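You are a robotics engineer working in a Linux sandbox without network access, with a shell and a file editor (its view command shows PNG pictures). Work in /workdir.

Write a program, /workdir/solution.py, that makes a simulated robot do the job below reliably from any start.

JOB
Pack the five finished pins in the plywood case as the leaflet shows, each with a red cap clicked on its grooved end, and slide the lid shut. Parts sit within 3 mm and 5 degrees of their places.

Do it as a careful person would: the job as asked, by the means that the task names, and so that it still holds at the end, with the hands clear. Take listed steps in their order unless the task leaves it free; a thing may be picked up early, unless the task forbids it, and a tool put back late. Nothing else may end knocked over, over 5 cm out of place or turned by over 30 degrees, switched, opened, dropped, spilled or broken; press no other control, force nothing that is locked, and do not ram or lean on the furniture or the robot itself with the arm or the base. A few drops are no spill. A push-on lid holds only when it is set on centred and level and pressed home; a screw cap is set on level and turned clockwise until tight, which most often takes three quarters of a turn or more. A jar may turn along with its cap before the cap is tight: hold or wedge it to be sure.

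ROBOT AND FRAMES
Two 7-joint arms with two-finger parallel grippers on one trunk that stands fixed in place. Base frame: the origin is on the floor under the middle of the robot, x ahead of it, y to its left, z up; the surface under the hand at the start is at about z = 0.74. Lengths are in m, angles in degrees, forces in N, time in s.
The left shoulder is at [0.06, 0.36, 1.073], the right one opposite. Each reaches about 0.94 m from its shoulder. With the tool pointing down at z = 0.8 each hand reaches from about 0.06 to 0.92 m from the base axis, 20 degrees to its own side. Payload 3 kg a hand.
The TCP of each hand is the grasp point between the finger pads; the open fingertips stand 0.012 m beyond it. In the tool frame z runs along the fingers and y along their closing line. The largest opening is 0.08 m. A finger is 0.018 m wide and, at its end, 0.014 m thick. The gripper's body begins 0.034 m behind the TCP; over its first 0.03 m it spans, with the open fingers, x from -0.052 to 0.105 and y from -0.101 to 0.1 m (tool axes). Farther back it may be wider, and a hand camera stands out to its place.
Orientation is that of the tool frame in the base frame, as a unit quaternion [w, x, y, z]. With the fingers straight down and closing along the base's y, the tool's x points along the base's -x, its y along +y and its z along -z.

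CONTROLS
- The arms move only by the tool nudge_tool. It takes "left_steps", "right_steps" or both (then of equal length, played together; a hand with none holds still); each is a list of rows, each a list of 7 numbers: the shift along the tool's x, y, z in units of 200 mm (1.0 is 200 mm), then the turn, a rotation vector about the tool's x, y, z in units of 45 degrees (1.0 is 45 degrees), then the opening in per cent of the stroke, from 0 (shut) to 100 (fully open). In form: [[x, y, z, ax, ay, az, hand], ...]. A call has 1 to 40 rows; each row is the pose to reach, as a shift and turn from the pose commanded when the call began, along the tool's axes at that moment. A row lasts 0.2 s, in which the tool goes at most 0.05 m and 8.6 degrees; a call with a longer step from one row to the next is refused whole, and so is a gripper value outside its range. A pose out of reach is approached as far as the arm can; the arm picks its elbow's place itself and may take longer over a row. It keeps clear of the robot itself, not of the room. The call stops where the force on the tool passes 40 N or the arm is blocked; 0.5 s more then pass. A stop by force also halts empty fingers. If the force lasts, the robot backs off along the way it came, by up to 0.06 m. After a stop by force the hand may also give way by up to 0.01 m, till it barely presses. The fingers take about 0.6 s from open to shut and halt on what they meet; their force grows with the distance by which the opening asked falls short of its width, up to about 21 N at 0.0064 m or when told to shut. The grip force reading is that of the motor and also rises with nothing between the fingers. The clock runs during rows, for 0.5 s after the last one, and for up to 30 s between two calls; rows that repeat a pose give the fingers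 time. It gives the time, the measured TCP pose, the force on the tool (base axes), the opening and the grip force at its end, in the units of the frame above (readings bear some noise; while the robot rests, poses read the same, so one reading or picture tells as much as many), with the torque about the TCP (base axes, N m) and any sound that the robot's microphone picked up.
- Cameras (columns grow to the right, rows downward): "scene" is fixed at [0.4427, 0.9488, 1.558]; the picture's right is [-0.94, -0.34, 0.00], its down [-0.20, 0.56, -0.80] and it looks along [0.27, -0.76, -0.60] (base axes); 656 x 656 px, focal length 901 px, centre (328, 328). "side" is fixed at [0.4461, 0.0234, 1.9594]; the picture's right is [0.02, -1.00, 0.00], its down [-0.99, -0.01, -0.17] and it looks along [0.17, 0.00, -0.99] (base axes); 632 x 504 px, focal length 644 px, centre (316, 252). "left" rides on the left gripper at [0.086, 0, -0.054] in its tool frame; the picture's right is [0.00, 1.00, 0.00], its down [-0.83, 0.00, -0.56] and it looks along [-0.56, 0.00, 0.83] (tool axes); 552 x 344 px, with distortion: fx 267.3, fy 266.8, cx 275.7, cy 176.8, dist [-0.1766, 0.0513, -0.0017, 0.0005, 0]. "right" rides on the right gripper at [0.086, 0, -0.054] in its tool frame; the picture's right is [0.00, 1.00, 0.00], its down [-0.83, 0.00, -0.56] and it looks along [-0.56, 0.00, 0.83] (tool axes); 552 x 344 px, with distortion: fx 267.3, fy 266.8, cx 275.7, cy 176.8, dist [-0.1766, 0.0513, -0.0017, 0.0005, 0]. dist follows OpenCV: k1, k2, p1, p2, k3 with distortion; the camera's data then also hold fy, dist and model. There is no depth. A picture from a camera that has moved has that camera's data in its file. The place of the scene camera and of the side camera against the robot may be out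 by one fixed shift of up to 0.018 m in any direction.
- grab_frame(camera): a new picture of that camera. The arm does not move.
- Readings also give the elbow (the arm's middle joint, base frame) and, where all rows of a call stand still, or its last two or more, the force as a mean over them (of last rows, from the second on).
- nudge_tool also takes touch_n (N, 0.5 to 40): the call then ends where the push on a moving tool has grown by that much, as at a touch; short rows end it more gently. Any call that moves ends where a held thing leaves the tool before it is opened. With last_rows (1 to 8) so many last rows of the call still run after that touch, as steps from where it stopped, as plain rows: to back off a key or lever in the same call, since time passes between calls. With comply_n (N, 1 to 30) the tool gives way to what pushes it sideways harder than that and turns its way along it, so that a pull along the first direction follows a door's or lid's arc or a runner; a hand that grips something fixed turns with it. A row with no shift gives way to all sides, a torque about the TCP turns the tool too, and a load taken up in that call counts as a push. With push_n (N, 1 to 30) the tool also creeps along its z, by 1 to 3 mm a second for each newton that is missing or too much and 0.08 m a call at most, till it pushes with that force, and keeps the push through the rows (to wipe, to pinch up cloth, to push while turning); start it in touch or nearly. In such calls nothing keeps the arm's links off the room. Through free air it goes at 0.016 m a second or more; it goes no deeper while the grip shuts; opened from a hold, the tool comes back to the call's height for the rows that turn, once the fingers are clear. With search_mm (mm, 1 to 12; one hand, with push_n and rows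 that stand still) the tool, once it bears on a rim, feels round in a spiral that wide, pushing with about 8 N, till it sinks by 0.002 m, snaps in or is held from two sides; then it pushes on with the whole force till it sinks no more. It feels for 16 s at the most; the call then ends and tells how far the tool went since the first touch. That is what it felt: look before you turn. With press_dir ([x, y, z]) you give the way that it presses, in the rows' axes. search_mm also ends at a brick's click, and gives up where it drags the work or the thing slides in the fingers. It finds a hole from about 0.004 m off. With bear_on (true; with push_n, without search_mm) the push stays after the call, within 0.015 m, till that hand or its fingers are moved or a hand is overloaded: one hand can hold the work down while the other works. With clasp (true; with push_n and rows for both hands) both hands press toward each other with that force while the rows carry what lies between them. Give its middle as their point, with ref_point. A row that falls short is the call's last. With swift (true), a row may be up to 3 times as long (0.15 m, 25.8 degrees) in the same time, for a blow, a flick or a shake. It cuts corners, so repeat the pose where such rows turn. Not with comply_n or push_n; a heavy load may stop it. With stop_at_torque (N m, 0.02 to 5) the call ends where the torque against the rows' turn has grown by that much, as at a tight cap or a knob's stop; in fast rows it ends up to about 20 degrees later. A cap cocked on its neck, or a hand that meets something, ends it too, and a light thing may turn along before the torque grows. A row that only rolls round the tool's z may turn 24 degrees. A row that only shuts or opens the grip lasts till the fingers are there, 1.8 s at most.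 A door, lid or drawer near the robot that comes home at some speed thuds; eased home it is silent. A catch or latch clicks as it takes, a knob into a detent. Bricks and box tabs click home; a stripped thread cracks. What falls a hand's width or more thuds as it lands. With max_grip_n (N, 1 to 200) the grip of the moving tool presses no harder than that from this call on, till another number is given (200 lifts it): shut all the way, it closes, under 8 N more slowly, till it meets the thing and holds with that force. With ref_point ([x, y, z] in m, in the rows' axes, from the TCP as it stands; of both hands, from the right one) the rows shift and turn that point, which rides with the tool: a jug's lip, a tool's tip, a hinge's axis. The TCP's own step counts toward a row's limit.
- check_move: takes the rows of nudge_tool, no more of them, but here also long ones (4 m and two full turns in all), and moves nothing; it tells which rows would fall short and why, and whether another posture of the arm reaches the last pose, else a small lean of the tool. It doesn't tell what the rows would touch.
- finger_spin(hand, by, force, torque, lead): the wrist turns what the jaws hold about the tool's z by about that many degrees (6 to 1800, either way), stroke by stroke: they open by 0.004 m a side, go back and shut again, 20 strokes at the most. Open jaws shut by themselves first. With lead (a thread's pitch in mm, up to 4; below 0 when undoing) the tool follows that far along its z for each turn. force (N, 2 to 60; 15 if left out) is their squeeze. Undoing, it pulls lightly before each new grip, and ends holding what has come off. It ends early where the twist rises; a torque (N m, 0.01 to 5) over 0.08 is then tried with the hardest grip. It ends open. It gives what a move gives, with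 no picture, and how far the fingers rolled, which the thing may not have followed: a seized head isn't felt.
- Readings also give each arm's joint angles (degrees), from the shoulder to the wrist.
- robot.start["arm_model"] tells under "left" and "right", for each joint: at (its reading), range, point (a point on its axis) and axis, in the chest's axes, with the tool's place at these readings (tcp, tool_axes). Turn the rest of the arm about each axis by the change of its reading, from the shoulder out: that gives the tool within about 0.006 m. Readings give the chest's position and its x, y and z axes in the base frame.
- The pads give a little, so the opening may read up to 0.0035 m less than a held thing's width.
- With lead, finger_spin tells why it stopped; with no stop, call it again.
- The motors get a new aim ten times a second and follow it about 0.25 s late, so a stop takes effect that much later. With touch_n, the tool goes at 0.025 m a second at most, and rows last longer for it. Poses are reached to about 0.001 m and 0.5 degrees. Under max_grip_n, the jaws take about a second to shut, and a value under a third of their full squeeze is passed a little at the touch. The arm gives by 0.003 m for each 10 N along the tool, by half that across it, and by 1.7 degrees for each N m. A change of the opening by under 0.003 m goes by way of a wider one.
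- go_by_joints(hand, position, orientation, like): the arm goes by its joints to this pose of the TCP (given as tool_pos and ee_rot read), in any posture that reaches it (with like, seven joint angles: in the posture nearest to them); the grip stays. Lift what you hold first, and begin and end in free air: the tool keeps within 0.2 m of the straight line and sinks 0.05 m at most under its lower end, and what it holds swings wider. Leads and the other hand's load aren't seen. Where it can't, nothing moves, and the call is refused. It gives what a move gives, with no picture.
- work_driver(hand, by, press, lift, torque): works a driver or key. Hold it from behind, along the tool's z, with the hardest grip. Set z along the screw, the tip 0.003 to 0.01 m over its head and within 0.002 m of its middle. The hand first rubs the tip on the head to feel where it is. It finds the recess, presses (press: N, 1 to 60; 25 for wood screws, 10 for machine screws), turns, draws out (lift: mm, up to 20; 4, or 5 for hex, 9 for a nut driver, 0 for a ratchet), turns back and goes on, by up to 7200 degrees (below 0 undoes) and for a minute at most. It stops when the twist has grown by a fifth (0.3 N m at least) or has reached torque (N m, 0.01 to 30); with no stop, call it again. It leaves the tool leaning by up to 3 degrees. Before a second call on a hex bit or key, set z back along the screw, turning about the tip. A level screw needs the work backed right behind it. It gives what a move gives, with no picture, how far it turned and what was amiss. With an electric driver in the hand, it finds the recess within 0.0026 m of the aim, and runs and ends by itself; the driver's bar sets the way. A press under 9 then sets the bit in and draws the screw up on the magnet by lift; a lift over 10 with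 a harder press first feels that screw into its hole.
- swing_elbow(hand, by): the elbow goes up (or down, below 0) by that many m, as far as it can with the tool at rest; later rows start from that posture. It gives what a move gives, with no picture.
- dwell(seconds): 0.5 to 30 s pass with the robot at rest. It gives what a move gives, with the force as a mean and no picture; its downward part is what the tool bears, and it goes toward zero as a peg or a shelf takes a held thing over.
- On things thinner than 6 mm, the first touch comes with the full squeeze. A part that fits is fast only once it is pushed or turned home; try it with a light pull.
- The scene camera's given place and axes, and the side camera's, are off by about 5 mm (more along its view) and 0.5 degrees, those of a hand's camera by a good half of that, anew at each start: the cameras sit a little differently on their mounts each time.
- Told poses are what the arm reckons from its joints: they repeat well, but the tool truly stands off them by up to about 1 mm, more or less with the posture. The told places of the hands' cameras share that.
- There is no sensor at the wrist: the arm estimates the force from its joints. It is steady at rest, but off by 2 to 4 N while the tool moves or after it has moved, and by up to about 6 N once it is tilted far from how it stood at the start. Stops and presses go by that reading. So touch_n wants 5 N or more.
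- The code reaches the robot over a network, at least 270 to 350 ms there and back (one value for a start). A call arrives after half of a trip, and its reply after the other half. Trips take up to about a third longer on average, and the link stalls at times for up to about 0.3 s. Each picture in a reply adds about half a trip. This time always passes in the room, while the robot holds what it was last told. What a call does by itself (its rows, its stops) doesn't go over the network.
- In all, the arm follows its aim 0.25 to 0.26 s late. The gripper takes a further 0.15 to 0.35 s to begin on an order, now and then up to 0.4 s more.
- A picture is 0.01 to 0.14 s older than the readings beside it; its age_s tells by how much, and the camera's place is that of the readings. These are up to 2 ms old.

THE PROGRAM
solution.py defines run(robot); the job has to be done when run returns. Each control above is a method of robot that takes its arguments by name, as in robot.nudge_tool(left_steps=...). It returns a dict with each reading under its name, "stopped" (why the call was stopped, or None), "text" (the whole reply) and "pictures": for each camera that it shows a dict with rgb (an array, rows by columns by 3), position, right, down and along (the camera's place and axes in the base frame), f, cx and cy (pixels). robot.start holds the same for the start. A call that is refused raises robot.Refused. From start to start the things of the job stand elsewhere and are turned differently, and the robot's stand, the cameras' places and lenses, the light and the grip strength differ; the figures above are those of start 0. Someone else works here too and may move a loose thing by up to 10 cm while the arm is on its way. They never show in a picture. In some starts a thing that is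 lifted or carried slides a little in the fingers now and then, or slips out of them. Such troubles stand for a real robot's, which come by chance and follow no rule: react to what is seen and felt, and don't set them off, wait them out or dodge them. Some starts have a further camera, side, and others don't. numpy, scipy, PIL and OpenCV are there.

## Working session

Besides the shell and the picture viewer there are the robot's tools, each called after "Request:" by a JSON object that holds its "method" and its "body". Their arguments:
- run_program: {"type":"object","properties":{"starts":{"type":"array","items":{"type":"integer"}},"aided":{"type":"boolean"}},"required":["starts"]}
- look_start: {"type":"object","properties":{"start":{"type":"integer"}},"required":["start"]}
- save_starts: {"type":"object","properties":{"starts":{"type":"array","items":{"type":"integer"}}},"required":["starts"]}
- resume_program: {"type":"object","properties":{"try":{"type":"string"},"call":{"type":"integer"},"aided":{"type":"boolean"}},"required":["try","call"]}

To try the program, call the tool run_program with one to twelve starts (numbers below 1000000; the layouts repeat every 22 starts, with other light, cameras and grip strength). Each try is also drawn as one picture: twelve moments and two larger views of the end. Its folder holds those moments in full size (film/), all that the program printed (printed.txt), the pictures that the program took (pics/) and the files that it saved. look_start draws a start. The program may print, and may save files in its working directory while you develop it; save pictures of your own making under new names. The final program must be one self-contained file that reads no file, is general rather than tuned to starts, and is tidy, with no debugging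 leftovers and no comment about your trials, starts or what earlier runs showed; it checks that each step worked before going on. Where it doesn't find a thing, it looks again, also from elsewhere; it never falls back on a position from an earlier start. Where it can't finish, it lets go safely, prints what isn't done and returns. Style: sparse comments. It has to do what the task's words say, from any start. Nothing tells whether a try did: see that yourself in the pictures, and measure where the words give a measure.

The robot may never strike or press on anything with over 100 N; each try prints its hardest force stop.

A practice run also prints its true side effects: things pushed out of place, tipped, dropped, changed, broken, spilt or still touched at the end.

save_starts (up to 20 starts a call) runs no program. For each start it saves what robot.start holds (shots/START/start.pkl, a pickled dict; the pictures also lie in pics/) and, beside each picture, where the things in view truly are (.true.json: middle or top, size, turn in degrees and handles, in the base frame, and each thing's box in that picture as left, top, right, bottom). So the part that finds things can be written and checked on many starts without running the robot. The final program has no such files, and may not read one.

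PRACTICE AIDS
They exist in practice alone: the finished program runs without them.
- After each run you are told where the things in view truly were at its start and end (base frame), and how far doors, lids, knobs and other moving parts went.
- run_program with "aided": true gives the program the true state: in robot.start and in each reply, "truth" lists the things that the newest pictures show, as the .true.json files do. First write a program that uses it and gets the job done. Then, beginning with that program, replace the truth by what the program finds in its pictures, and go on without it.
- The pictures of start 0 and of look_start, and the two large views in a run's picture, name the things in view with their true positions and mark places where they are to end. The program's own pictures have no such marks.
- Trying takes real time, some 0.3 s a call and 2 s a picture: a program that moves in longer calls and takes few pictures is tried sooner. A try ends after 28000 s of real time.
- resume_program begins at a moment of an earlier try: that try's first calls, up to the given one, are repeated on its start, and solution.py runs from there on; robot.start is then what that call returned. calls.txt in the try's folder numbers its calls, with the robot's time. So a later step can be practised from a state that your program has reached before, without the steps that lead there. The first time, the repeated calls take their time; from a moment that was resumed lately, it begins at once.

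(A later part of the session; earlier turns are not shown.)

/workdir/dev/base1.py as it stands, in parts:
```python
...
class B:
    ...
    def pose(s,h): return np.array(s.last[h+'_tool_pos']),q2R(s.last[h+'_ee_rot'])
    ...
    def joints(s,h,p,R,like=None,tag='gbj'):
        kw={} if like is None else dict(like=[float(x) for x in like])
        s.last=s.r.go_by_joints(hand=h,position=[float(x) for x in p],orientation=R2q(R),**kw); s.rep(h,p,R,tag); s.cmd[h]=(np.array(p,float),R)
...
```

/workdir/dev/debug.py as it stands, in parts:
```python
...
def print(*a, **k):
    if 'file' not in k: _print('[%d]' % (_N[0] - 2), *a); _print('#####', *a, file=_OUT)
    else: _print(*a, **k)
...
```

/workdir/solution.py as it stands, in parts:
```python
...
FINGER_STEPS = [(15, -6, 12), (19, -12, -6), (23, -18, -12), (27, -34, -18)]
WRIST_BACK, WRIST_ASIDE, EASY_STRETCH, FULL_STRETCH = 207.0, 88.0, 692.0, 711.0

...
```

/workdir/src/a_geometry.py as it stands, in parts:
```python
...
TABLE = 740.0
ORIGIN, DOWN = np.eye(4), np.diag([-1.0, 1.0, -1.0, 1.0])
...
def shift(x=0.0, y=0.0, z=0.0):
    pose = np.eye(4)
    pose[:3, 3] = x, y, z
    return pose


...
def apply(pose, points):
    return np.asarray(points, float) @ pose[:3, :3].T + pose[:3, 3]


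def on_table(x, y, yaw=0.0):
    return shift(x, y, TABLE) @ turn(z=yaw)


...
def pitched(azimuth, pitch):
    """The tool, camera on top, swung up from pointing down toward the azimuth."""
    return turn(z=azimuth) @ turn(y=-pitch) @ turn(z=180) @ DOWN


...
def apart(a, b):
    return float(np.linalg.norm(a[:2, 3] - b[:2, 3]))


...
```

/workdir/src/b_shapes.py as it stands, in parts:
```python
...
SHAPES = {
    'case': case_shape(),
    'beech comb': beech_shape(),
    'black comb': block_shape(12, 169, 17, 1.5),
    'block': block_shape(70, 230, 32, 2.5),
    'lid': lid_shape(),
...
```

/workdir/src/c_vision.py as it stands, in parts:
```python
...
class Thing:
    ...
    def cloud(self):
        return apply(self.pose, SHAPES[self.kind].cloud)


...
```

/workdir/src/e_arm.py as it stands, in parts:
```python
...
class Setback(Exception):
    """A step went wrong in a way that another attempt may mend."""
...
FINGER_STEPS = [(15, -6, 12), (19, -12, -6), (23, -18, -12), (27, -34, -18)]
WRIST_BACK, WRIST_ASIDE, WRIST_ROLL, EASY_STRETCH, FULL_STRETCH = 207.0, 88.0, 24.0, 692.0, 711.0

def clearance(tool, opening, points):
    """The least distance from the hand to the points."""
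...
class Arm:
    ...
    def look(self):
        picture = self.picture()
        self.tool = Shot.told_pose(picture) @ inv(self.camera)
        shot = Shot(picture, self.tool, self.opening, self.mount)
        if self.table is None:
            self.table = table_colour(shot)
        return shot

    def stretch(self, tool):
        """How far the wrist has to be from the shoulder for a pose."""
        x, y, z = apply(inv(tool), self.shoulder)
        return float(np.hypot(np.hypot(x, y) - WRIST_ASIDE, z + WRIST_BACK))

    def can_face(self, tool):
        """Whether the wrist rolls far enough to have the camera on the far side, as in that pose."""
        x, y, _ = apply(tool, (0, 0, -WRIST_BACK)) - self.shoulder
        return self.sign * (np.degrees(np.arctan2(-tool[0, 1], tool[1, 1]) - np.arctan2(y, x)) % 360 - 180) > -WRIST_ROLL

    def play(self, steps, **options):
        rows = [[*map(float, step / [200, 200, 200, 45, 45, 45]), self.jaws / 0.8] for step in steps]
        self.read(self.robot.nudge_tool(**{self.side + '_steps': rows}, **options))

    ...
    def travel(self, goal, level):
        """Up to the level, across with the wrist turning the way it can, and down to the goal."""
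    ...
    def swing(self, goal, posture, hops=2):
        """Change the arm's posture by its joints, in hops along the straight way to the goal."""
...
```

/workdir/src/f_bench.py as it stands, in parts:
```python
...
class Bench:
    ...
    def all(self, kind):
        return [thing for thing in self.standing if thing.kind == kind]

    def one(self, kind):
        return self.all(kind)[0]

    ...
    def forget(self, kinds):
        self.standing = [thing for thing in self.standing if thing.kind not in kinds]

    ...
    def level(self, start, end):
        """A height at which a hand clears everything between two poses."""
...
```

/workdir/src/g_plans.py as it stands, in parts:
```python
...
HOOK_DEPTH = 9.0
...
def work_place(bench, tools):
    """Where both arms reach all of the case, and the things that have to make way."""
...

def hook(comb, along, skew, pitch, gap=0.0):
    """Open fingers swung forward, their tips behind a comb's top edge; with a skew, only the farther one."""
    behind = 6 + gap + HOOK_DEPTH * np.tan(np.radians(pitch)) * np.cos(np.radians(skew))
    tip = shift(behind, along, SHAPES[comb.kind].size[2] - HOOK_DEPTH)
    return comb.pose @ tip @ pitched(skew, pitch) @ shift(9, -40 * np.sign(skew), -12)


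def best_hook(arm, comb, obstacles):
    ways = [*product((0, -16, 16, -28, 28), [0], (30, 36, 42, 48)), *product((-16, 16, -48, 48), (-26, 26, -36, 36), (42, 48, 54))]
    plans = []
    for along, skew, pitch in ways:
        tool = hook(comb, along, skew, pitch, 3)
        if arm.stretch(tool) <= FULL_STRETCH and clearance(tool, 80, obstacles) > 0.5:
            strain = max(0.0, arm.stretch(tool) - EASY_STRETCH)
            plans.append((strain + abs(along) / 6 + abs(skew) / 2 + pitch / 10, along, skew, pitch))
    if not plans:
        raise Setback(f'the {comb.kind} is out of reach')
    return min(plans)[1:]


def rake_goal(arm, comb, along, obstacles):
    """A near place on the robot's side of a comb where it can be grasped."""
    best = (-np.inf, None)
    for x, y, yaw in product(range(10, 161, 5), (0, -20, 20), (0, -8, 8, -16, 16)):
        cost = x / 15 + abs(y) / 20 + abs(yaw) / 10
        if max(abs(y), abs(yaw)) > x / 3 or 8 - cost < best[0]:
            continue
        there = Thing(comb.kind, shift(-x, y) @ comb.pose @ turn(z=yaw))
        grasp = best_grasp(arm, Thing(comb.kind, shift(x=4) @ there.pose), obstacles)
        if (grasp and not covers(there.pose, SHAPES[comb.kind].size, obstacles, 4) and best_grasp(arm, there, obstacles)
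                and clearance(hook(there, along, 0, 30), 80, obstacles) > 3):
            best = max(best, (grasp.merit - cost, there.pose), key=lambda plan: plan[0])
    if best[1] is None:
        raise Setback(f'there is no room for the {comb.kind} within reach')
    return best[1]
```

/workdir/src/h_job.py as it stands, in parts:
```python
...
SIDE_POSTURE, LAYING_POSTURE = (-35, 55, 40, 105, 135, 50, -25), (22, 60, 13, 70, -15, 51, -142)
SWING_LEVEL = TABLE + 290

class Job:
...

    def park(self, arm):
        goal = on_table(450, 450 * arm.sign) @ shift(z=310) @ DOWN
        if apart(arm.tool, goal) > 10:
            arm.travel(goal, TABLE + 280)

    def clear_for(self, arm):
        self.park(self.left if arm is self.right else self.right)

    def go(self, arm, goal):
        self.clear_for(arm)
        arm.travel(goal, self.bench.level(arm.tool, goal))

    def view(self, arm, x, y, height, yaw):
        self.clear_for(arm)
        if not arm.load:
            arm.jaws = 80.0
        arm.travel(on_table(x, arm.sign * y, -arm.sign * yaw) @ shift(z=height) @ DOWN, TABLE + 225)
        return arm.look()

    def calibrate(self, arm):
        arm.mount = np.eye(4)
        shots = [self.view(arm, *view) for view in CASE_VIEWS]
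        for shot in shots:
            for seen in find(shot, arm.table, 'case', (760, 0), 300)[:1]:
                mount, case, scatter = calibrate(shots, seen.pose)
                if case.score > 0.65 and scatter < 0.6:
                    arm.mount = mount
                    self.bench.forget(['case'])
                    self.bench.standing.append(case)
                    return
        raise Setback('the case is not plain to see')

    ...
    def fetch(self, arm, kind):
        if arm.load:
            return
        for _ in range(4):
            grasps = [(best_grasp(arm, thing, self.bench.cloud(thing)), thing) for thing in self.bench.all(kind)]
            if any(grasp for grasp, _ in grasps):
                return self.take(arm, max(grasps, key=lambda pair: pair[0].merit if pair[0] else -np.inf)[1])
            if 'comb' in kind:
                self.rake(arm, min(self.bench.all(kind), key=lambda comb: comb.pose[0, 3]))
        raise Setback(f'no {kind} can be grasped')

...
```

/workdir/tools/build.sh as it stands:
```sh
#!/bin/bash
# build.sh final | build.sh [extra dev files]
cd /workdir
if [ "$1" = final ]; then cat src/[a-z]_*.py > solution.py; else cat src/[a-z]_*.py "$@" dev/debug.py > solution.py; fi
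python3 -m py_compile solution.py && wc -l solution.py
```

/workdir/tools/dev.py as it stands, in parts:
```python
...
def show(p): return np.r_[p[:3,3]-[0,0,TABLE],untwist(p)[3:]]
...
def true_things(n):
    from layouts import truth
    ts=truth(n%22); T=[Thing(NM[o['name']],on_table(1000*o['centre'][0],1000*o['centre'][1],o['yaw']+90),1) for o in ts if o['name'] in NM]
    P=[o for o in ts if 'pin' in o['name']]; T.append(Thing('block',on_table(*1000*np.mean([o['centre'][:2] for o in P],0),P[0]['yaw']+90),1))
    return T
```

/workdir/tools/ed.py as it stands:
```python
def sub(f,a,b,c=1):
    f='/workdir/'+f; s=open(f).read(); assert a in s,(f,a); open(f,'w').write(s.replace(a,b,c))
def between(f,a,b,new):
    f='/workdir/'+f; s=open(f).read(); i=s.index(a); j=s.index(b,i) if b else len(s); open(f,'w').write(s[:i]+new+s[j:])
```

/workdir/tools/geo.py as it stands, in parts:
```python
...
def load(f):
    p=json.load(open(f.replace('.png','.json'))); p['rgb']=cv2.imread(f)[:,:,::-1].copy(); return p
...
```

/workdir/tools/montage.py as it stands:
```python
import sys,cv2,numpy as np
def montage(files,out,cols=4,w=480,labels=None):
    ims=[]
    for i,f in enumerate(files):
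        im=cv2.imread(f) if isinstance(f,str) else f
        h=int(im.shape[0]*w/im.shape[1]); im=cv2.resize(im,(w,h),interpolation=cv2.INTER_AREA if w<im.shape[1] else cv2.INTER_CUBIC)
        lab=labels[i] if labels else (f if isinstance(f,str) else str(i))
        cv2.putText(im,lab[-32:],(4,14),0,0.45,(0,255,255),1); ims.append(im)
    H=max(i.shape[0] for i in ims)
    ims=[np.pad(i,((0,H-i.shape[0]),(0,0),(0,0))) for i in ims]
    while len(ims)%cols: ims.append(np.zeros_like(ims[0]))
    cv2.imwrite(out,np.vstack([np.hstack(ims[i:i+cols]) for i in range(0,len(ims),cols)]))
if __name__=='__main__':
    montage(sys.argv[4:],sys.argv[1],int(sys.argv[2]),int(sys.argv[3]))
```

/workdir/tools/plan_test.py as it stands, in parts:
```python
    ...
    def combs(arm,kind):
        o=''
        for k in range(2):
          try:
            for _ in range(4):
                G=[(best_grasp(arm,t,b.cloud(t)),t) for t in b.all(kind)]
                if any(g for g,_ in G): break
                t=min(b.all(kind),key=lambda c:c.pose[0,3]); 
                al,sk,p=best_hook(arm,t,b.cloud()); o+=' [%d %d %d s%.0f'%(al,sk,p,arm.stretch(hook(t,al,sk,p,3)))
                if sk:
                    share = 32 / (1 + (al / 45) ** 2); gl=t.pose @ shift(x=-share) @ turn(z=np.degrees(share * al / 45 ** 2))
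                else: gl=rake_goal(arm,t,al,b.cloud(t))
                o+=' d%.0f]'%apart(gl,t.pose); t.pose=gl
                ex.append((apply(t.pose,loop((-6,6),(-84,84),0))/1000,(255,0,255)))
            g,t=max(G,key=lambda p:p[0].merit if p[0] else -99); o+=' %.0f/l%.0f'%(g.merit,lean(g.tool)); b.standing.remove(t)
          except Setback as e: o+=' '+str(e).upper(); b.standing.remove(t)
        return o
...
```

```bash
cd /workdir && ./py - <<'EOF'
from ed import *
f='src/e_arm.py'
between(f,"    def can_face(","    def play(self",'''    def inward(self, tool):
        """How far a slanted tool points to the inside of the way from the shoulder to the wrist."""
        x, y, _ = apply(tool, (0, 0, -WRIST_BACK)) - self.shoulder
        return float(self.sign * np.degrees(np.arctan2(y, x) - np.arctan2(tool[1, 2], tool[0, 2])))

    def wound_up(self):
        return bool(np.abs(self.joints[[0, 2]]).max() > 70)

''')
sub(f,"WRIST_BACK, WRIST_ASIDE, WRIST_ROLL, EASY_STRETCH, FULL_STRETCH = 207.0, 88.0, 24.0, 692.0, 711.0","WRIST_BACK, WRIST_ASIDE, EASY_STRETCH, FULL_STRETCH = 207.0, 88.0, 692.0, 711.0")
f='src/g_plans.py'
sub(f,"""        if arm.stretch(tool) <= FULL_STRETCH and clearance(tool, 80, obstacles) > 0.5:
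            strain = max(0.0, arm.stretch(tool) - EASY_STRETCH)
""","""        if arm.stretch(tool) <= FULL_STRETCH and arm.inward(tool) < 27 and clearance(tool, 80, obstacles) > 0.5:
            strain = max(0.0, arm.stretch(tool) - EASY_STRETCH) + max(0.0, arm.inward(tool) - 10)
""")
f='src/h_job.py'
between(f,"    def park(self","    def calibrate(self",'''    def park(self, arm):
        goal = on_table(500, 480 * arm.sign) @ shift(z=310) @ DOWN
        if apart(arm.tool, goal) > 10:
            arm.travel(goal, TABLE + 280)
        if arm.wound_up():
            arm.swing(goal, REST_POSTURE, 1)

    def go(self, arm, goal, level=None):
        self.park(self.left if arm is self.right else self.right)
        if arm.wound_up():
            self.park(arm)
        arm.travel(goal, level or self.bench.level(arm.tool, goal))

    def view(self, arm, x, y, height, yaw):
        if not arm.load:
            arm.jaws = 80.0
        self.go(arm, on_table(x, arm.sign * y, -arm.sign * yaw) @ shift(z=height) @ DOWN, TABLE + 225)
        return arm.look()

''')
sub(f,"SWING_LEVEL = TABLE + 290","REST_POSTURE, SWING_LEVEL = (0, -10, 0, 135, 0, 55, 0), TABLE + 290")
sub('tools/plan_test.py',"o+=' [%d %d %d s%.0f'%(al,sk,p,arm.stretch(hook(t,al,sk,p,3)))","o+=' [%d %d %d s%.0f i%.0f'%(al,sk,p,arm.stretch(hook(t,al,sk,p,3)),arm.inward(hook(t,al,sk,p,3)))")
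EOF
./py tools/plan_test.py 2>&1 | cut -c1-260
```

```text
0 [792 -37  -6]->[670 -60  -6]  6/l4 [-28 0 48 s697 i-13 d85] 7/l0 | 10 10 10 10(-40,4) 9(-30,5) | -6/l8 [0 0 42 s688 i-16 d40] -2/l8 2s
1 [751  -5 -15]->[670 -70   0]  7/l0 6/l4 | 10 10 10 10(-40,5) 9(-40,5) | 4/l4 [-48 36 54 s695 i-29 d15] [-48 26 42 s685 i9 d15] [-16 36 42 s691 i24 d28] THE BLACK COMB IS OUT OF REACH 2s
2 [750 -29   8]->[690 -30   6]  7/l0 [0 0 30 s679 i-0 d50] 7/l0 | 10 10 10 10 4 | 1/l8 [-48 26 48 s696 i-16 d15] [-16 36 42 s689 i-1 d28] [-16 36 42 s673 i16 d28] THE BLACK COMB IS OUT OF REACH 1s
3 [785 -41   5]->[680 -50   6]  7/l0 [0 0 30 s672 i8 d45] 7/l0 | 10 10 10 10(-40,5) 10(-40,5) | 4/l4 [0 0 36 s687 i-16 d45] 6/l4 1s
4 [780 -31   4]->[680 -50   6]  7/l0 [0 0 48 s692 i24 d80] 7/l0 | 10 10 10 10 3 | -1/l8 [28 0 48 s690 i-33 d65] 6/l4 1s
5 [755 -14   8]->[680 -40  18]  7/l0 [0 0 36 s687 i-11 d60] 7/l0 | 10 10 9 9(-40,5) 9(-40,5) | 2/l4 [0 0 48 s697 i-11 d65] 6/l4 1s
6 [798 -45   1]->[690 -40   0]  7/l0 [-16 0 42 s693 i-26 d75] 7/l0 | 10 10 9 10(-40,5) 9(-40,5) | -1/l8 [28 0 48 s702 i-35 d68] -1/l8 2s
7 [754   6   8]->[700   0   6]  6/l4 [0 0 30 s692 i-10 d60] 7/l0 | 10 10 10 9 0 | 2/l4 [28 0 48 s695 i-21 d60] -1/l8 2s
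8 [780 -42   9]->[670 -60  12]  7/l0 [0 0 42 s692 i-5 d75] 7/l0 | 10 10 10 9(-40,5) 9(-40,5) | -1/l8 [0 0 42 s689 i-13 d45] -1/l8 2s
9 [832   0  -1]->[700 -20   0] ['cap'] 4  7/l0 6/l4 | 10 10 10 10(-40,5) 10(-40,5) | 6/l4 [0 0 36 s691 i-7 d70] 7/l0 2s
10 [791 -32   0]->[690 -40   0]  7/l0 [0 0 36 s690 i-32 d55] 7/l0 | 10 10 10 10 10 | 7/l0 [16 26 54 s710 i-39 d28] [28 0 48 s692 i-25 d80] 7/l0 1s
11 [789 -21 -16]->[680 -50   6]  7/l0 6/l4 | 10 10 10 10(-40,5) 9(-40,5) | 1/l8 [48 26 54 s691 i-41 d15] [28 0 48 s692 i-38 d68] 4/l4 2s
12 [755 -26  -7]->[690 -30  -6]  7/l0 [0 0 30 s692 i5 d65] 7/l0 | 10 10 10 9 6 | 6/l0 [28 0 48 s691 i-20 d65] 6/l4 1s
13 [787 -19 -31]->[680 -50   0]  7/l0 [0 0 30 s683 i-2 d55] 7/l0 | 10 10 10 9 4 | 7/l0 [0 0 30 s667 i-1 d35] 7/l0 2s
14 [781 -22 -28]->[700   0 -24] ['cap'] 10  7/l0 [16 -26 48 s706 i-22 d28] [16 0 42 s691 i22 d85] 7/l0 | 10 10 10 10(-40,5) 9(-40,5) | 1/l8 [0 0 48 s704 i2 d90] 7/l0 2s
15 [752  -9  -3]->[680 -40  18]  7/l0 [0 0 30 s674 i19 d45] 7/l0 | 10 10 10 9 -0 | 7/l0 [0 0 30 s671 i-3 d40] 7/l0 1s
16 [793 -28 -22]->[700  10 -24]  7/l0 [0 0 42 s691 i-34 d60] 7/l0 | 10 10 10 10 10 | 7/l0 [0 0 48 s708 i-5 d90] 7/l0 1s
17 [809 -49   1]->[660 -70   6] ['beech comb'] 2  7/l0 7/l0 | 10 10 10 10 9 | -1/l0 [0 0 36 s688 i-16 d60] 7/l0 2s
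18 [777 -28  -9]->[680 -30 -12]  7/l0 [-16 -26 42 s666 i4 d28] 5/l8 | 10 10 10 10(-40,5) 10(-40,4) | 4/l4 [48 26 54 s692 i-47 d15] [28 0 48 s697 i-44 d70] 4/l4 1s
19 [763 -44   8]->[680 -50   6] ['cap'] 10  7/l0 [-16 -26 54 s696 i-36 d28] [0 0 42 s690 i-23 d65] 7/l0 | 10 10 10 10 9 | 7/l0 [28 0 48 s692 i-19 d65] 5/l4 2s
20 [753 -26 -20]->[690 -30   0]  -0/l0 5/l8 | 10 10 10 10 10(-40,5) | -9/l4 [-16 26 48 s710 i-22 d28] [-28 0 42 s692 i20 d55] -1/l8 2s
21 [810 -49   1]->[660 -70   6] ['cap'] 10  7/l0 5/l8 | 10 10 10 10 8 | 1/l8 [0 0 48 s701 i-3 d85] 5/l0 2s
```

```bash
cd /workdir && ./py tools/plan_test.py 1 2 11 18 10 20 14 19 >/dev/null 2>&1; ./py - <<'EOF'
from dev import *
for n in range(22):
    print(n,[(t.kind[:2],*show(t.pose)[[0,1,5]].round().astype(int).tolist()) for t in true_things(n) if 'comb' in t.kind])
EOF
```

```text
0 [('be', 912, -250, -5), ('bl', 847, 217, -1), ('be', 847, -279, -21), ('bl', 881, 178, 1)]
1 [('be', 789, -263, 3), ('bl', 837, 239, 1), ('be', 849, -267, -5), ('bl', 919, 182, -25)]
2 [('be', 877, -288, 5), ('bl', 840, 199, -7), ('be', 811, -281, -7), ('bl', 923, 235, -22)]
3 [('be', 790, -299, 1), ('bl', 836, 186, 7), ('be', 865, -248, 15), ('bl', 881, 212, 4)]
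4 [('be', 798, -233, -1), ('bl', 839, 193, -3), ('be', 898, -234, 29), ('bl', 895, 170, 17)]
5 [('be', 889, -251, -2), ('bl', 842, 245, -5), ('be', 833, -265, -18), ('bl', 886, 149, -5)]
6 [('be', 904, -251, -16), ('bl', 849, 226, -3), ('be', 795, -291, 2), ('bl', 919, 233, 23)]
7 [('be', 888, -263, -2), ('bl', 842, 266, 2), ('be', 837, -271, 8), ('bl', 904, 202, 9)]
8 [('be', 800, -266, -5), ('bl', 846, 202, 6), ('be', 903, -279, 1), ('bl', 886, 193, 0)]
9 [('be', 778, -215, 12), ('bl', 830, 217, 0), ('be', 843, -253, -8), ('bl', 894, 258, -1)]
10 [('be', 806, -263, 4), ('bl', 823, 240, 19), ('be', 889, -269, -22), ('bl', 937, 241, 2)]
11 [('be', 797, -297, -2), ('bl', 847, 243, 3), ('be', 845, -273, -1), ('bl', 919, 207, 3)]
12 [('be', 793, -250, -1), ('bl', 833, 251, 12), ('be', 889, -268, 11), ('bl', 898, 194, 7)]
13 [('be', 882, -287, 3), ('bl', 802, 249, 13), ('be', 810, -294, 12), ('bl', 861, 258, -6)]
14 [('be', 782, -263, -2), ('bl', 852, 252, 1), ('be', 932, -261, 13), ('bl', 907, 217, -11)]
15 [('be', 802, -239, 1), ('bl', 810, 206, -11), ('be', 870, -289, 22), ('bl', 866, 270, -4)]
16 [('be', 802, -269, 1), ('bl', 915, 241, -4), ('be', 893, -250, -22), ('bl', 820, 246, 26)]
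17 [('be', 673, -127, -18), ('bl', 818, 266, 7), ('be', 824, -255, -29), ('bl', 870, 156, 0)]
18 [('be', 784, -276, -1), ('bl', 840, 227, 4), ('be', 871, -292, 31), ('bl', 927, 236, 10)]
19 [('be', 790, -263, 2), ('bl', 829, 262, -14), ('be', 919, -218, 3), ('bl', 900, 198, 7)]
20 [('be', 811, -246, 3), ('bl', 842, 211, 0), ('be', 848, -266, 1), ('bl', 931, 225, -15)]
21 [('be', 797, -250, 0), ('bl', 846, 232, 0), ('be', 852, -273, 18), ('bl', 891, 155, -11)]
```

View /workdir/view/plans.png

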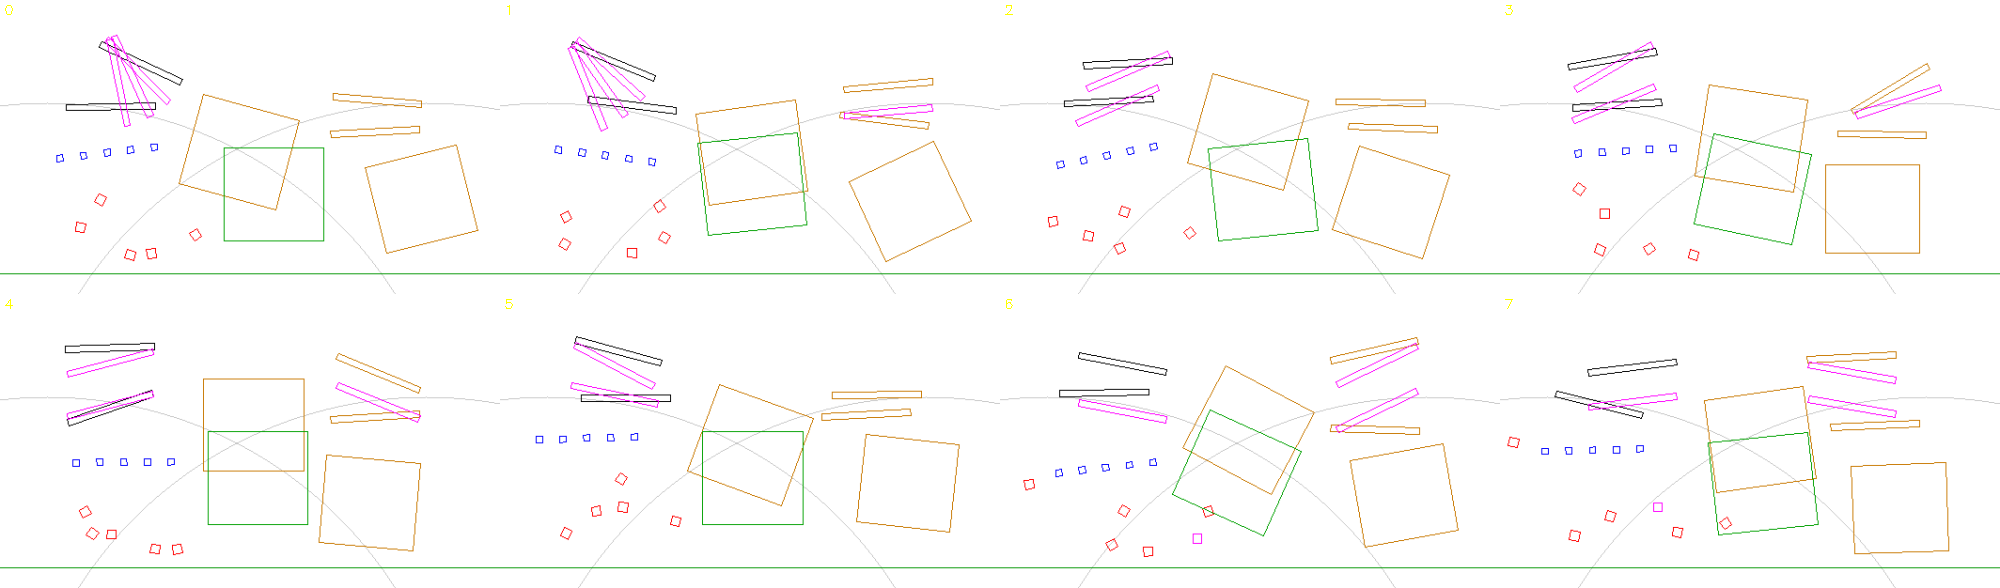

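```bash
cd /workdir && cat > /tmp/h1.py <<'EOF'
from dev import *
class R: start=pickle.load(open('/workdir/shots/0/start.pkl','rb'))
for n,kind in ((1,'black'),(2,'black'),(10,'black'),(11,'black'),(18,'black'),(20,'black'),(14,'beech'),(19,'beech'),(18,'beech')):
    job=Job(R); b=job.bench; b.standing=true_things(n); case=b.one('case'); case.pose,_=work_place(b,job.tools)
    arm=job.left if kind=='black' else job.right
    if kind=='black': b.holes=[]; b.forget(['cap','beech comb'])
    cs=sorted(b.all(kind+' comb'),key=lambda c:c.pose[0,3]); b.standing.remove(cs[0]); t=cs[1]; ob=b.cloud()
    print(n,kind,show(t.pose)[[0,1,5]].round())
    for sk in (0,26*arm.sign,36*arm.sign):
        o=''
        for al in (-28,0,28):
            for p in (48,54,60):
                h=hook(t,al,sk,p,3); o+=' %3.0f/%2.0f'%(arm.stretch(h),min(9,clearance(h,80,ob)))
            o+=' i%3.0f |'%arm.inward(h)
        print('  sk%3d'%sk,o)
EOF
./py /tmp/h1.py
```

```text
1 black [919. 182. -25.]
  sk  0  715/ 2 716/ 1 721/ 1 i 14 | 721/ 2 722/ 1 725/ 1 i 16 | 727/ 2 728/ 1 731/ 1 i 18 |
  sk 26  705/ 2 706/ 1 710/ 1 i-15 | 712/ 2 713/ 2 717/ 1 i-13 | 719/ 3 721/ 3 725/ 1 i-11 |
  sk 36  700/ 2 699/ 2 700/-2 i-28 | 706/ 3 705/ 4 707/-0 i-26 | 713/ 4 713/ 3 714/ 0 i-24 |
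2 black [923. 235. -22.]
  sk  0  710/ 2 711/ 1 715/ 1 i 15 | 716/ 2 717/ 1 720/ 1 i 17 | 722/ 2 723/ 1 726/ 1 i 19 |
  sk 26  700/ 2 701/ 1 705/ 1 i-15 | 707/ 2 709/ 2 713/ 1 i-13 | 715/ 3 716/ 3 721/ 1 i-11 |
  sk 36  695/ 2 694/ 2 695/ 2 i-28 | 701/ 3 701/ 4 702/-0 i-25 | 708/ 4 708/ 3 710/ 0 i-23 |
10 black [937. 241.   2.]
  sk  0  733/ 2 734/ 1 738/ 1 i-14 | 728/ 2 730/ 1 734/ 1 i-12 | 724/ 2 726/ 1 731/ 1 i-10 |
  sk 26  719/ 2 717/ 1 718/ 1 i-43 | 714/ 2 712/ 2 712/ 1 i-41 | 709/ 3 708/ 3 708/ 1 i-39 |
  sk 36  725/ 2 723/ 2 724/ 2 i-55 | 718/ 3 717/ 4 717/-0 i-53 | 713/ 4 711/ 3 711/ 0 i-51 |
11 black [919. 207.   3.]
  sk  0  723/ 2 723/ 1 726/ 1 i-18 | 716/ 2 717/ 1 721/ 1 i-16 | 711/ 2 712/ 1 716/ 1 i-14 |
  sk 26  710/ 2 708/ 1 709/ 1 i-47 | 703/ 2 701/ 2 701/ 1 i-45 | 696/ 3 695/ 3 695/ 1 i-43 |
  sk 36  717/ 2 716/ 2 717/-1 i-59 | 709/ 3 708/ 4 709/-0 i-57 | 702/ 4 700/ 3 701/ 0 i-55 |
18 black [927. 236.  10.]
  sk  0  728/ 2 728/ 1 730/ 1 i-24 | 720/ 2 720/ 1 722/ 1 i-22 | 711/ 2 712/ 1 715/ 1 i-20 |
  sk 26  718/ 2 717/ 1 717/ 1 i-53 | 708/ 2 707/ 2 707/ 1 i-51 | 699/ 3 698/ 3 698/ 1 i-49 |
  sk 36  729/ 2 728/ 2 730/-0 i-65 | 718/ 3 717/ 4 718/-2 i-63 | 708/ 4 707/ 2 708/-2 i-61 |
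20 black [931. 225. -15.]
  sk  0  722/ 2 725/ 1 731/ 1 i  5 | 725/ 2 727/ 1 733/ 1 i  8 | 728/ 2 730/ 1 735/ 1 i 10 |
  sk 26  709/ 2 709/ 1 711/ 1 i-24 | 712/ 2 712/ 2 715/ 1 i-22 | 716/ 3 717/ 3 719/ 1 i-20 |
  sk 36  707/ 2 705/ 2 705/-1 i-37 | 709/ 3 707/ 4 708/-0 i-35 | 712/ 4 711/ 3 711/ 0 i-32 |
14 beech [ 932. -261.   13.]
  sk  0  723/ 2 725/ 1 730/ 1 i 10 | 720/ 2 722/ 1 728/ 1 i  8 | 717/ 2 720/ 1 726/ 1 i  6 |
  sk-26  712/ 2 713/ 3 715/ 1 i-19 | 708/ 2 708/ 2 710/ 1 i-22 | 705/ 2 704/ 3 706/ 1 i-24 |
  sk-36  708/ 3 707/ 3 707/-0 i-32 | 704/ 2 703/ 2 703/-0 i-34 | 702/ 3 700/ 3 700/ 1 i-36 |
19 beech [ 919. -218.    3.]
  sk  0  711/ 2 713/ 1 720/ 1 i -6 | 713/ 2 716/ 1 721/ 1 i -8 | 717/ 2 719/ 1 724/ 1 i-10 |
  sk-26  696/ 2 695/ 3 695/ 1 i-35 | 699/ 2 697/ 2 698/-0 i-37 | 702/ 2 701/ 3 701/-6 i-40 |
  sk-36  698/ 3 696/ 3 696/-0 i-48 | 701/ 2 700/ 2 700/-1 i-50 | 706/ 3 704/ 3 705/-9 i-52 |
18 beech [ 871. -292.   31.]
  sk  0  674/ 2 673/ 1 673/ 1 i 34 | 661/ 2 660/ 1 661/ 1 i 32 | 649/ 2 649/ 1 650/ 1 i 30 |
  sk-26  671/ 2 673/ 3 680/ 1 i  5 | 658/ 2 661/ 2 668/ 1 i  3 | 646/ 2 649/ 3 656/ 1 i  1 |
  sk-36  664/ 3 666/ 3 671/-0 i -8 | 651/ 2 653/ 2 658/-0 i-10 | 639/ 3 641/ 3 645/ 1 i-12 |
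```

```bash
cd /workdir && ./py - <<'EOF'
from ed import *
f='src/g_plans.py'
between(f,"def hook(","def rake_goal",'''def hook(comb, along, skew, pitch, gap=0.0):
    """Open fingers swung forward, their tips behind a comb's top edge; with a skew, only the farther one."""
    edge = shift(6 + gap, along, SHAPES[comb.kind].size[2])
    return comb.pose @ edge @ pitched(skew, pitch) @ shift(9, -40 * np.sign(skew), HOOK_DEPTH / np.cos(np.radians(pitch)) - 12)


def best_hook(arm, comb, obstacles):
    spots = (-12, 12, -48, 48) if comb.kind == 'beech comb' else (0, -12, 12, -28, 28)
    ways = [*product((0, -16, 16, -28, 28), [0], (30, 36, 42, 48)), *product(spots, (-26, 26, -36, 36), (42, 48, 54))]
    plans = []
    for along, skew, pitch in ways:
        tool = hook(comb, along, skew, pitch, 3)
        if arm.stretch(tool) <= FULL_STRETCH and arm.inward(tool) < 27 and clearance(tool, 80, obstacles) > 0.5:
            strain = max(0.0, arm.stretch(tool) - EASY_STRETCH) + max(0.0, arm.inward(tool) - 10)
            plans.append((strain + abs(along) * (0.7 if skew else 0.15) + abs(skew) / 3 + pitch / 10, along, skew, pitch))
    if not plans:
        raise Setback(f'the {comb.kind} is out of reach')
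    return min(plans)[1:]


''')
sub('src/h_job.py',"""        for _ in range(4):
            grasps""","""        for _ in range(6):
            grasps""")
sub('tools/plan_test.py','for _ in range(4):','for _ in range(6):')
EOF
./py tools/plan_test.py 2>&1 | sed 's/|.*|/|/' | cut -c1-260
```

```text
0 [792 -37  -6]->[670 -60  -6]  6/l4 [-28 0 48 s697 i-13 d85] 7/l0 | -6/l8 [0 0 42 s688 i-16 d40] -2/l8 3s
1 [751  -5 -15]->[670 -70   0]  7/l0 6/l4 | 4/l4 [0 36 48 s707 i-24 d32] [0 0 48 s691 i16 d63] 0/l4 3s
2 [750 -29   8]->[690 -30   6]  7/l0 [0 0 30 s679 i-0 d50] 7/l0 | 1/l8 [0 36 48 s703 i-24 d32] [0 0 42 s688 i17 d60] 6/l4 1s
3 [785 -41   5]->[680 -50   6]  7/l0 [0 0 30 s672 i8 d45] 7/l0 | 4/l4 [0 0 36 s687 i-16 d45] 6/l4 1s
4 [780 -31   4]->[680 -50   6]  7/l0 [0 0 48 s692 i24 d80] 7/l0 | -1/l8 [28 0 48 s690 i-33 d65] 6/l4 2s
5 [755 -14   8]->[680 -40  18]  7/l0 [0 0 36 s687 i-11 d60] 7/l0 | 2/l4 [0 0 48 s697 i-11 d65] 6/l4 1s
6 [798 -45   1]->[690 -40   0]  7/l0 [-16 0 42 s693 i-26 d75] 7/l0 | -1/l8 [28 0 48 s702 i-35 d68] -1/l8 3s
7 [754   6   8]->[700   0   6]  6/l4 [0 0 30 s692 i-10 d60] 7/l0 | 2/l4 [28 0 48 s695 i-21 d60] -1/l8 3s
8 [780 -42   9]->[670 -60  12]  7/l0 [0 0 42 s692 i-5 d75] 7/l0 | -1/l8 [0 0 42 s689 i-13 d45] -1/l8 2s
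9 [832   0  -1]->[700 -20   0] ['cap'] 4  7/l0 6/l4 | 6/l4 [0 0 36 s691 i-7 d70] 7/l0 2s
10 [791 -32   0]->[690 -40   0]  7/l0 [0 0 36 s690 i-32 d55] 7/l0 | 7/l0 [12 26 54 s709 i-39 d30] [28 0 48 s692 i-22 d80] 7/l0 1s
11 [789 -21 -16]->[680 -50   6]  7/l0 6/l4 | 1/l8 [0 26 54 s700 i-44 d32] [0 0 42 s688 i-16 d55] 1/l4 2s
12 [755 -26  -7]->[690 -30  -6]  7/l0 [0 0 30 s692 i5 d65] 7/l0 | 6/l0 [28 0 48 s691 i-20 d65] 6/l4 2s
13 [787 -19 -31]->[680 -50   0]  7/l0 [0 0 30 s683 i-2 d55] 7/l0 | 7/l0 [0 0 30 s667 i-1 d35] 7/l0 2s
14 [781 -22 -28]->[700   0 -24] ['cap'] 10  7/l0 [12 -36 54 s702 i-34 d30] [0 0 48 s692 i20 d80] 7/l0 | 1/l8 [0 26 42 s692 i-26 d32] [0 0 30 s686 i2 d55] 7/l0 2s
15 [752  -9  -3]->[680 -40  18]  7/l0 [0 0 30 s674 i19 d45] 7/l0 | 7/l0 [0 0 30 s671 i-3 d40] 7/l0 2s
16 [793 -28 -22]->[700  10 -24]  7/l0 [0 0 42 s691 i-34 d60] 7/l0 | 7/l0 [0 26 48 s692 i-33 d32] [0 0 30 s690 i-5 d60] 7/l0 2s
17 [809 -49   1]->[660 -70   6] ['beech comb'] 2  7/l0 7/l0 | -1/l0 [0 0 36 s688 i-16 d60] 7/l0 3s
18 [777 -28  -9]->[680 -30 -12]  7/l0 [-12 -26 42 s666 i4 d30] 5/l8 | 4/l4 [0 26 54 s705 i-50 d32] [0 0 48 s691 i-22 d55] 4/l4 1s
19 [763 -44   8]->[680 -50   6] ['cap'] 10  7/l0 [-12 -26 54 s696 i-35 d30] [0 0 42 s688 i-20 d65] 7/l0 | 7/l0 [28 0 48 s692 i-19 d65] 5/l4 3s
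20 [753 -26 -20]->[690 -30   0]  -0/l0 5/l8 | -9/l4 [0 36 54 s708 i-33 d32] [0 0 48 s695 i8 d50] -1/l8 2s
21 [810 -49   1]->[660 -70   6] ['cap'] 10  7/l0 5/l8 | 1/l8 [0 26 42 s689 i-31 d32] [0 0 30 s683 i-3 d40] 6/l4 2s
```

```bash
cd /workdir && tools/build.sh && ./py -c "import solution" ; rm -f trace.txt
```

```text
1313 solution.py
```

Request:
{"method": "run_program", "body": {"starts": [1,2,10,20], "aided": true}}

```text
start 1: the program ran to its end; ended at 720 s after 329 calls; force stops 0; side effects: none; picture: runs/014_start1/film.png
truly, at the start (base frame, m): plywood case middle [0.751, -0.005, 0.769], turned -105.0 degrees; beech comb middle [0.789, -0.263, 0.75], turned -87.0 degrees; black comb middle [0.837, 0.239, 0.748], turned -89.0 degrees; beech comb middle [0.849, -0.267, 0.75], turned -95.0 degrees; black comb middle [0.919, 0.182, 0.748], turned -115.0 degrees; finished steel pin middle [0.739, 0.336, 0.823], turned -83.0 degrees; finished steel pin middle [0.744, 0.291, 0.823], turned -83.0 degrees; finished steel pin middle [0.75, 0.246, 0.823], turned -83.0 degrees; finished steel pin middle [0.755, 0.202, 0.823], turned -83.0 degrees; finished steel pin middle [0.76, 0.157, 0.823], turned -83.0 degrees; sliding plywood lid middle [0.661, -0.351, 0.752], turned -76.0 degrees; red end cap middle [0.555, 0.202, 0.749], turned -107.0 degrees; red end cap middle [0.607, 0.297, 0.749], turned -100.0 degrees; red end cap middle [0.558, 0.162, 0.749], turned -83.0 degrees; red end cap middle [0.66, 0.259, 0.749], turned -119.0 degrees; red end cap middle [0.594, 0.078, 0.749], turned -56.0 degrees
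truly, at the end (base frame, m): plywood case middle [0.672, -0.067, 0.769], turned -84.0 degrees; beech comb middle [0.71, -0.063, 0.756], turned -84.0 degrees; black comb middle [0.71, -0.063, 0.775], turned -84.0 degrees; beech comb middle [0.635, -0.071, 0.756], turned -84.0 degrees; black comb middle [0.891, 0.195, 0.748], turned -115.0 degrees; finished steel pin middle [0.666, -0.003, 0.766], turned -84.0 degrees; finished steel pin middle [0.68, -0.131, 0.766], turned -84.0 degrees; finished steel pin middle [0.67, -0.035, 0.766], turned -84.0 degrees; finished steel pin middle [0.677, -0.099, 0.766], turned -84.0 degrees; finished steel pin middle [0.673, -0.067, 0.766], turned -84.0 degrees; sliding plywood lid middle [0.661, -0.351, 0.752], turned -76.0 degrees; red end cap middle [0.745, -0.092, 0.766], turned -84.0 degrees; red end cap middle [0.735, 0.004, 0.766], turned -84.0 degrees; red end cap middle [0.738, -0.028, 0.766], turned 96.0 degrees; red end cap middle [0.748, -0.124, 0.766], turned -84.0 degrees; red end cap middle [0.742, -0.06, 0.766], turned 96.0 degrees
[269] Setback: the black comb is not where it was.
[281] Setback: the black comb is not where it was.
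[292] Setback: the black comb is not where it was.
[304] Setback: the black comb is not where it was.
[315] Setback: the black comb is not where it was.
[327] Setback: the black comb is not where it was.
[327] Not done: put in a black comb, slide the lid shut.

start 2: the program crashed; ended at 615 s after 288 calls; force stops 0; side effects: none; picture: runs/014_start2/film.png
truly, at the start (base frame, m): plywood case middle [0.75, -0.029, 0.769], turned -82.0 degrees; beech comb middle [0.877, -0.288, 0.75], turned -85.0 degrees; black comb middle [0.84, 0.199, 0.748], turned -97.0 degrees; beech comb middle [0.811, -0.281, 0.75], turned -97.0 degrees; black comb middle [0.923, 0.235, 0.748], turned -112.0 degrees; finished steel pin middle [0.755, 0.339, 0.823], turned -98.0 degrees; finished steel pin middle [0.75, 0.294, 0.823], turned -98.0 degrees; finished steel pin middle [0.744, 0.25, 0.823], turned -98.0 degrees; finished steel pin middle [0.738, 0.205, 0.823], turned -98.0 degrees; finished steel pin middle [0.732, 0.161, 0.823], turned -98.0 degrees; sliding plywood lid middle [0.657, -0.329, 0.752], turned -65.0 degrees; red end cap middle [0.576, 0.327, 0.749], turned -120.0 degrees; red end cap middle [0.628, 0.324, 0.749], turned -62.0 degrees; red end cap middle [0.559, 0.199, 0.749], turned -92.0 degrees; red end cap middle [0.588, 0.137, 0.749], turned -122.0 degrees; red end cap middle [0.648, 0.147, 0.749], turned -53.0 degrees
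truly, at the end (base frame, m): plywood case middle [0.691, -0.034, 0.769], turned -83.0 degrees; beech comb middle [0.653, -0.039, 0.756], turned -83.0 degrees; black comb middle [0.729, -0.029, 0.775], turned -83.0 degrees; beech comb middle [0.729, -0.029, 0.756], turned -83.0 degrees; black comb middle [0.923, 0.235, 0.748], turned -112.0 degrees; finished steel pin middle [0.681, 0.029, 0.766], turned -83.0 degrees; finished steel pin middle [0.697, -0.098, 0.766], turned -83.0 degrees; finished steel pin middle [0.686, -0.003, 0.766], turned -83.0 degrees; finished steel pin middle [0.693, -0.066, 0.766], turned -83.0 degrees; finished steel pin middle [0.689, -0.035, 0.766], turned -83.0 degrees; sliding plywood lid middle [0.657, -0.329, 0.752], turned -65.0 degrees; red end cap middle [0.765, -0.089, 0.766], turned -83.0 degrees; red end cap middle [0.754, 0.006, 0.766], turned -83.0 degrees; red end cap middle [0.75, 0.038, 0.766], turned -83.0 degrees; red end cap middle [0.762, -0.057, 0.766], turned -83.0 degrees; red end cap middle [0.757, -0.026, 0.766], turned 98.0 degrees
[254] Setback: the black comb does not go down in its slot.
[266] Setback: the black comb does not go down in its slot.
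[280] Setback: the left arm did not get there (None).
[281] Setback: the left arm did not get there (None).
[284] Setback: the left arm did not get there (None).
[287] Setback: the left arm did not get there (None).
[287] Not done: put in a black comb, put in a black comb, slide the lid shut.
Traceback (most recent call last):
  File "solution.py", line 1312, in run
    try: _run(robot)
         ~~~~^^^^^^^
  File "solution.py", line 1247, in run
    job.park(arm)
    ~~~~~~~~^^^^^
  File "solution.py", line 950, in park
    arm.travel(goal, TABLE + 280)
    ~~~~~~~~~~^^^^^^^^^^^^^^^^^^^
  File "solution.py", line 669, in travel
    self.move(*across[int(self.tool[2, 3] >= level):], goal)
    ~~~~~~~~~^^^^^^^^^^^^^^^^^^^^^^^^^^^^^^^^^^^^^^^^^^^^^^^
  File "solution.py", line 628, in move
    raise Setback(f'the {self.side} arm did not get there ({self.stopped})')
<run_path>.Setback: the left arm did not get there (None)

start 10: the program ran to its end; ended at 894 s after 380 calls; force stops 0; side effects: none; picture: runs/014_start10/film.png
truly, at the start (base frame, m): plywood case middle [0.791, -0.032, 0.769], turned -90.0 degrees; beech comb middle [0.806, -0.263, 0.75], turned -86.0 degrees; black comb middle [0.823, 0.24, 0.748], turned -71.0 degrees; beech comb middle [0.889, -0.269, 0.75], turned -112.0 degrees; black comb middle [0.937, 0.241, 0.748], turned -88.0 degrees; finished steel pin middle [0.719, 0.305, 0.823], turned -89.0 degrees; finished steel pin middle [0.72, 0.26, 0.823], turned -89.0 degrees; finished steel pin middle [0.72, 0.215, 0.823], turned -89.0 degrees; finished steel pin middle [0.72, 0.17, 0.823], turned -89.0 degrees; finished steel pin middle [0.721, 0.125, 0.823], turned -89.0 degrees; sliding plywood lid middle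 [0.643, -0.253, 0.752], turned -95.0 degrees; red end cap middle [0.583, 0.238, 0.749], turned -91.0 degrees; red end cap middle [0.626, 0.288, 0.749], turned -60.0 degrees; red end cap middle [0.584, 0.274, 0.749], turned -124.0 degrees; red end cap middle [0.555, 0.155, 0.749], turned -97.0 degrees; red end cap middle [0.555, 0.113, 0.749], turned -80.0 degrees
truly, at the end (base frame, m): plywood case middle [0.683, -0.04, 0.769], turned -89.0 degrees; beech comb middle [0.721, -0.039, 0.756], turned -89.0 degrees; black comb middle [0.721, -0.039, 0.775], turned -89.0 degrees; beech comb middle [0.645, -0.04, 0.756], turned -89.0 degrees; black comb middle [0.937, 0.241, 0.748], turned -88.0 degrees; finished steel pin middle [0.68, 0.025, 0.766], turned -89.0 degrees; finished steel pin middle [0.683, -0.103, 0.766], turned -89.0 degrees; finished steel pin middle [0.681, -0.007, 0.766], turned -89.0 degrees; finished steel pin middle [0.683, -0.071, 0.766], turned -89.0 degrees; finished steel pin middle [0.684, -0.039, 0.766], turned -89.0 degrees; sliding plywood lid middle [0.643, -0.253, 0.752], turned -95.0 degrees; red end cap middle [0.753, -0.038, 0.766], turned -89.0 degrees; red end cap middle [0.749, 0.026, 0.766], turned 91.0 degrees; red end cap middle [0.752, -0.07, 0.766], turned -89.0 degrees; red end cap middle [0.75, -0.006, 0.766], turned -89.0 degrees; red end cap middle [0.752, -0.102, 0.766], turned 91.0 degrees
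[59] Setback: the beech comb does not go down in its slot.
[73] Setback: the beech comb does not go down in its slot.
[87] Setback: the beech comb does not go down in its slot.
[310] Setback: the black comb does not go down in its slot.
[330] Setback: the left arm did not get there (None).
[331] Setback: the left arm did not get there (None).
[343] Setback: the fingers met something behind the black comb.
[355] Setback: the fingers met something behind the black comb.
[366] Setback: the left arm did not get there (stopped in row 4 (left hand): the arm was blocked (forearm on something outside); the commanded pose is now the measured one).
[379] Setback: the left arm did not get there (None).
[379] Not done: put in a black comb, slide the lid shut.

start 20: the program ran to its end; ended at 255 s after 103 calls; force stops 0; side effects: low comb is still touched; picture: runs/014_start20/film.png
truly, at the start (base frame, m): plywood case middle [0.753, -0.026, 0.769], turned -110.0 degrees; beech comb middle [0.811, -0.246, 0.75], turned -87.0 degrees; black comb middle [0.842, 0.211, 0.748], turned -90.0 degrees; beech comb middle [0.848, -0.266, 0.75], turned -89.0 degrees; black comb middle [0.931, 0.225, 0.748], turned -105.0 degrees; finished steel pin middle [0.763, 0.375, 0.823], turned -88.0 degrees; finished steel pin middle [0.764, 0.33, 0.823], turned -88.0 degrees; finished steel pin middle [0.766, 0.285, 0.823], turned -88.0 degrees; finished steel pin middle [0.767, 0.24, 0.823], turned -88.0 degrees; finished steel pin middle [0.768, 0.195, 0.823], turned -88.0 degrees; sliding plywood lid middle [0.68, -0.325, 0.752], turned -96.0 degrees; red end cap middle [0.688, 0.219, 0.749], turned -124.0 degrees; red end cap middle [0.585, 0.324,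 0.749], turned -114.0 degrees; red end cap middle [0.627, 0.267, 0.749], turned -81.0 degrees; red end cap middle [0.635, 0.216, 0.749], turned -96.0 degrees; red end cap middle [0.608, 0.116, 0.749], turned -105.0 degrees
truly, at the end (base frame, m): plywood case middle [0.689, -0.038, 0.769], turned -90.0 degrees; beech comb middle [0.733, -0.051, 0.783], turned -87.0 degrees; black comb middle [0.842, 0.211, 0.748], turned -90.0 degrees; beech comb middle [0.514, -0.48, 1.033], turned -180.0 degrees; black comb middle [0.931, 0.225, 0.748], turned -105.0 degrees; finished steel pin middle [0.763, 0.375, 0.823], turned -88.0 degrees; finished steel pin middle [0.764, 0.33, 0.823], turned -88.0 degrees; finished steel pin middle [0.766, 0.285, 0.823], turned -88.0 degrees; finished steel pin middle [0.767, 0.24, 0.823], turned -88.0 degrees; finished steel pin middle [0.768, 0.195, 0.823], turned -88.0 degrees; sliding plywood lid middle [0.68, -0.325, 0.752], turned -96.0 degrees; red end cap middle [0.688, 0.219, 0.749], turned -124.0 degrees; red end cap middle [0.585, 0.324, 0.749], turned -114.0 degrees; red end cap middle [0.627, 0.267, 0.749], turned -81.0 degrees; red end cap middle [0.635, 0.216, 0.749], turned -96.0 degrees; red end cap middle [0.608, 0.116, 0.749], turned -105.0 degrees
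[35] Setback: the beech comb left the fingers.
[54] Setback: the beech comb does not go down in its slot.
[66] Setback: the beech comb is not to be seen in the fingers.
[78] Setback: the beech comb is not to be seen in the fingers.
[90] Setback: the beech comb is not to be seen in the fingers.
[102] Setback: the beech comb is not to be seen in the fingers.
[102] Not done: put in a beech comb, put in a beech comb, cap a pin, put in a pin, cap a pin, put in a pin, cap a pin, put in a pin, cap a pin, put in a pin, cap a pin, put in a pin, put in a black comb, put in a black comb, slide the lid shut.
```

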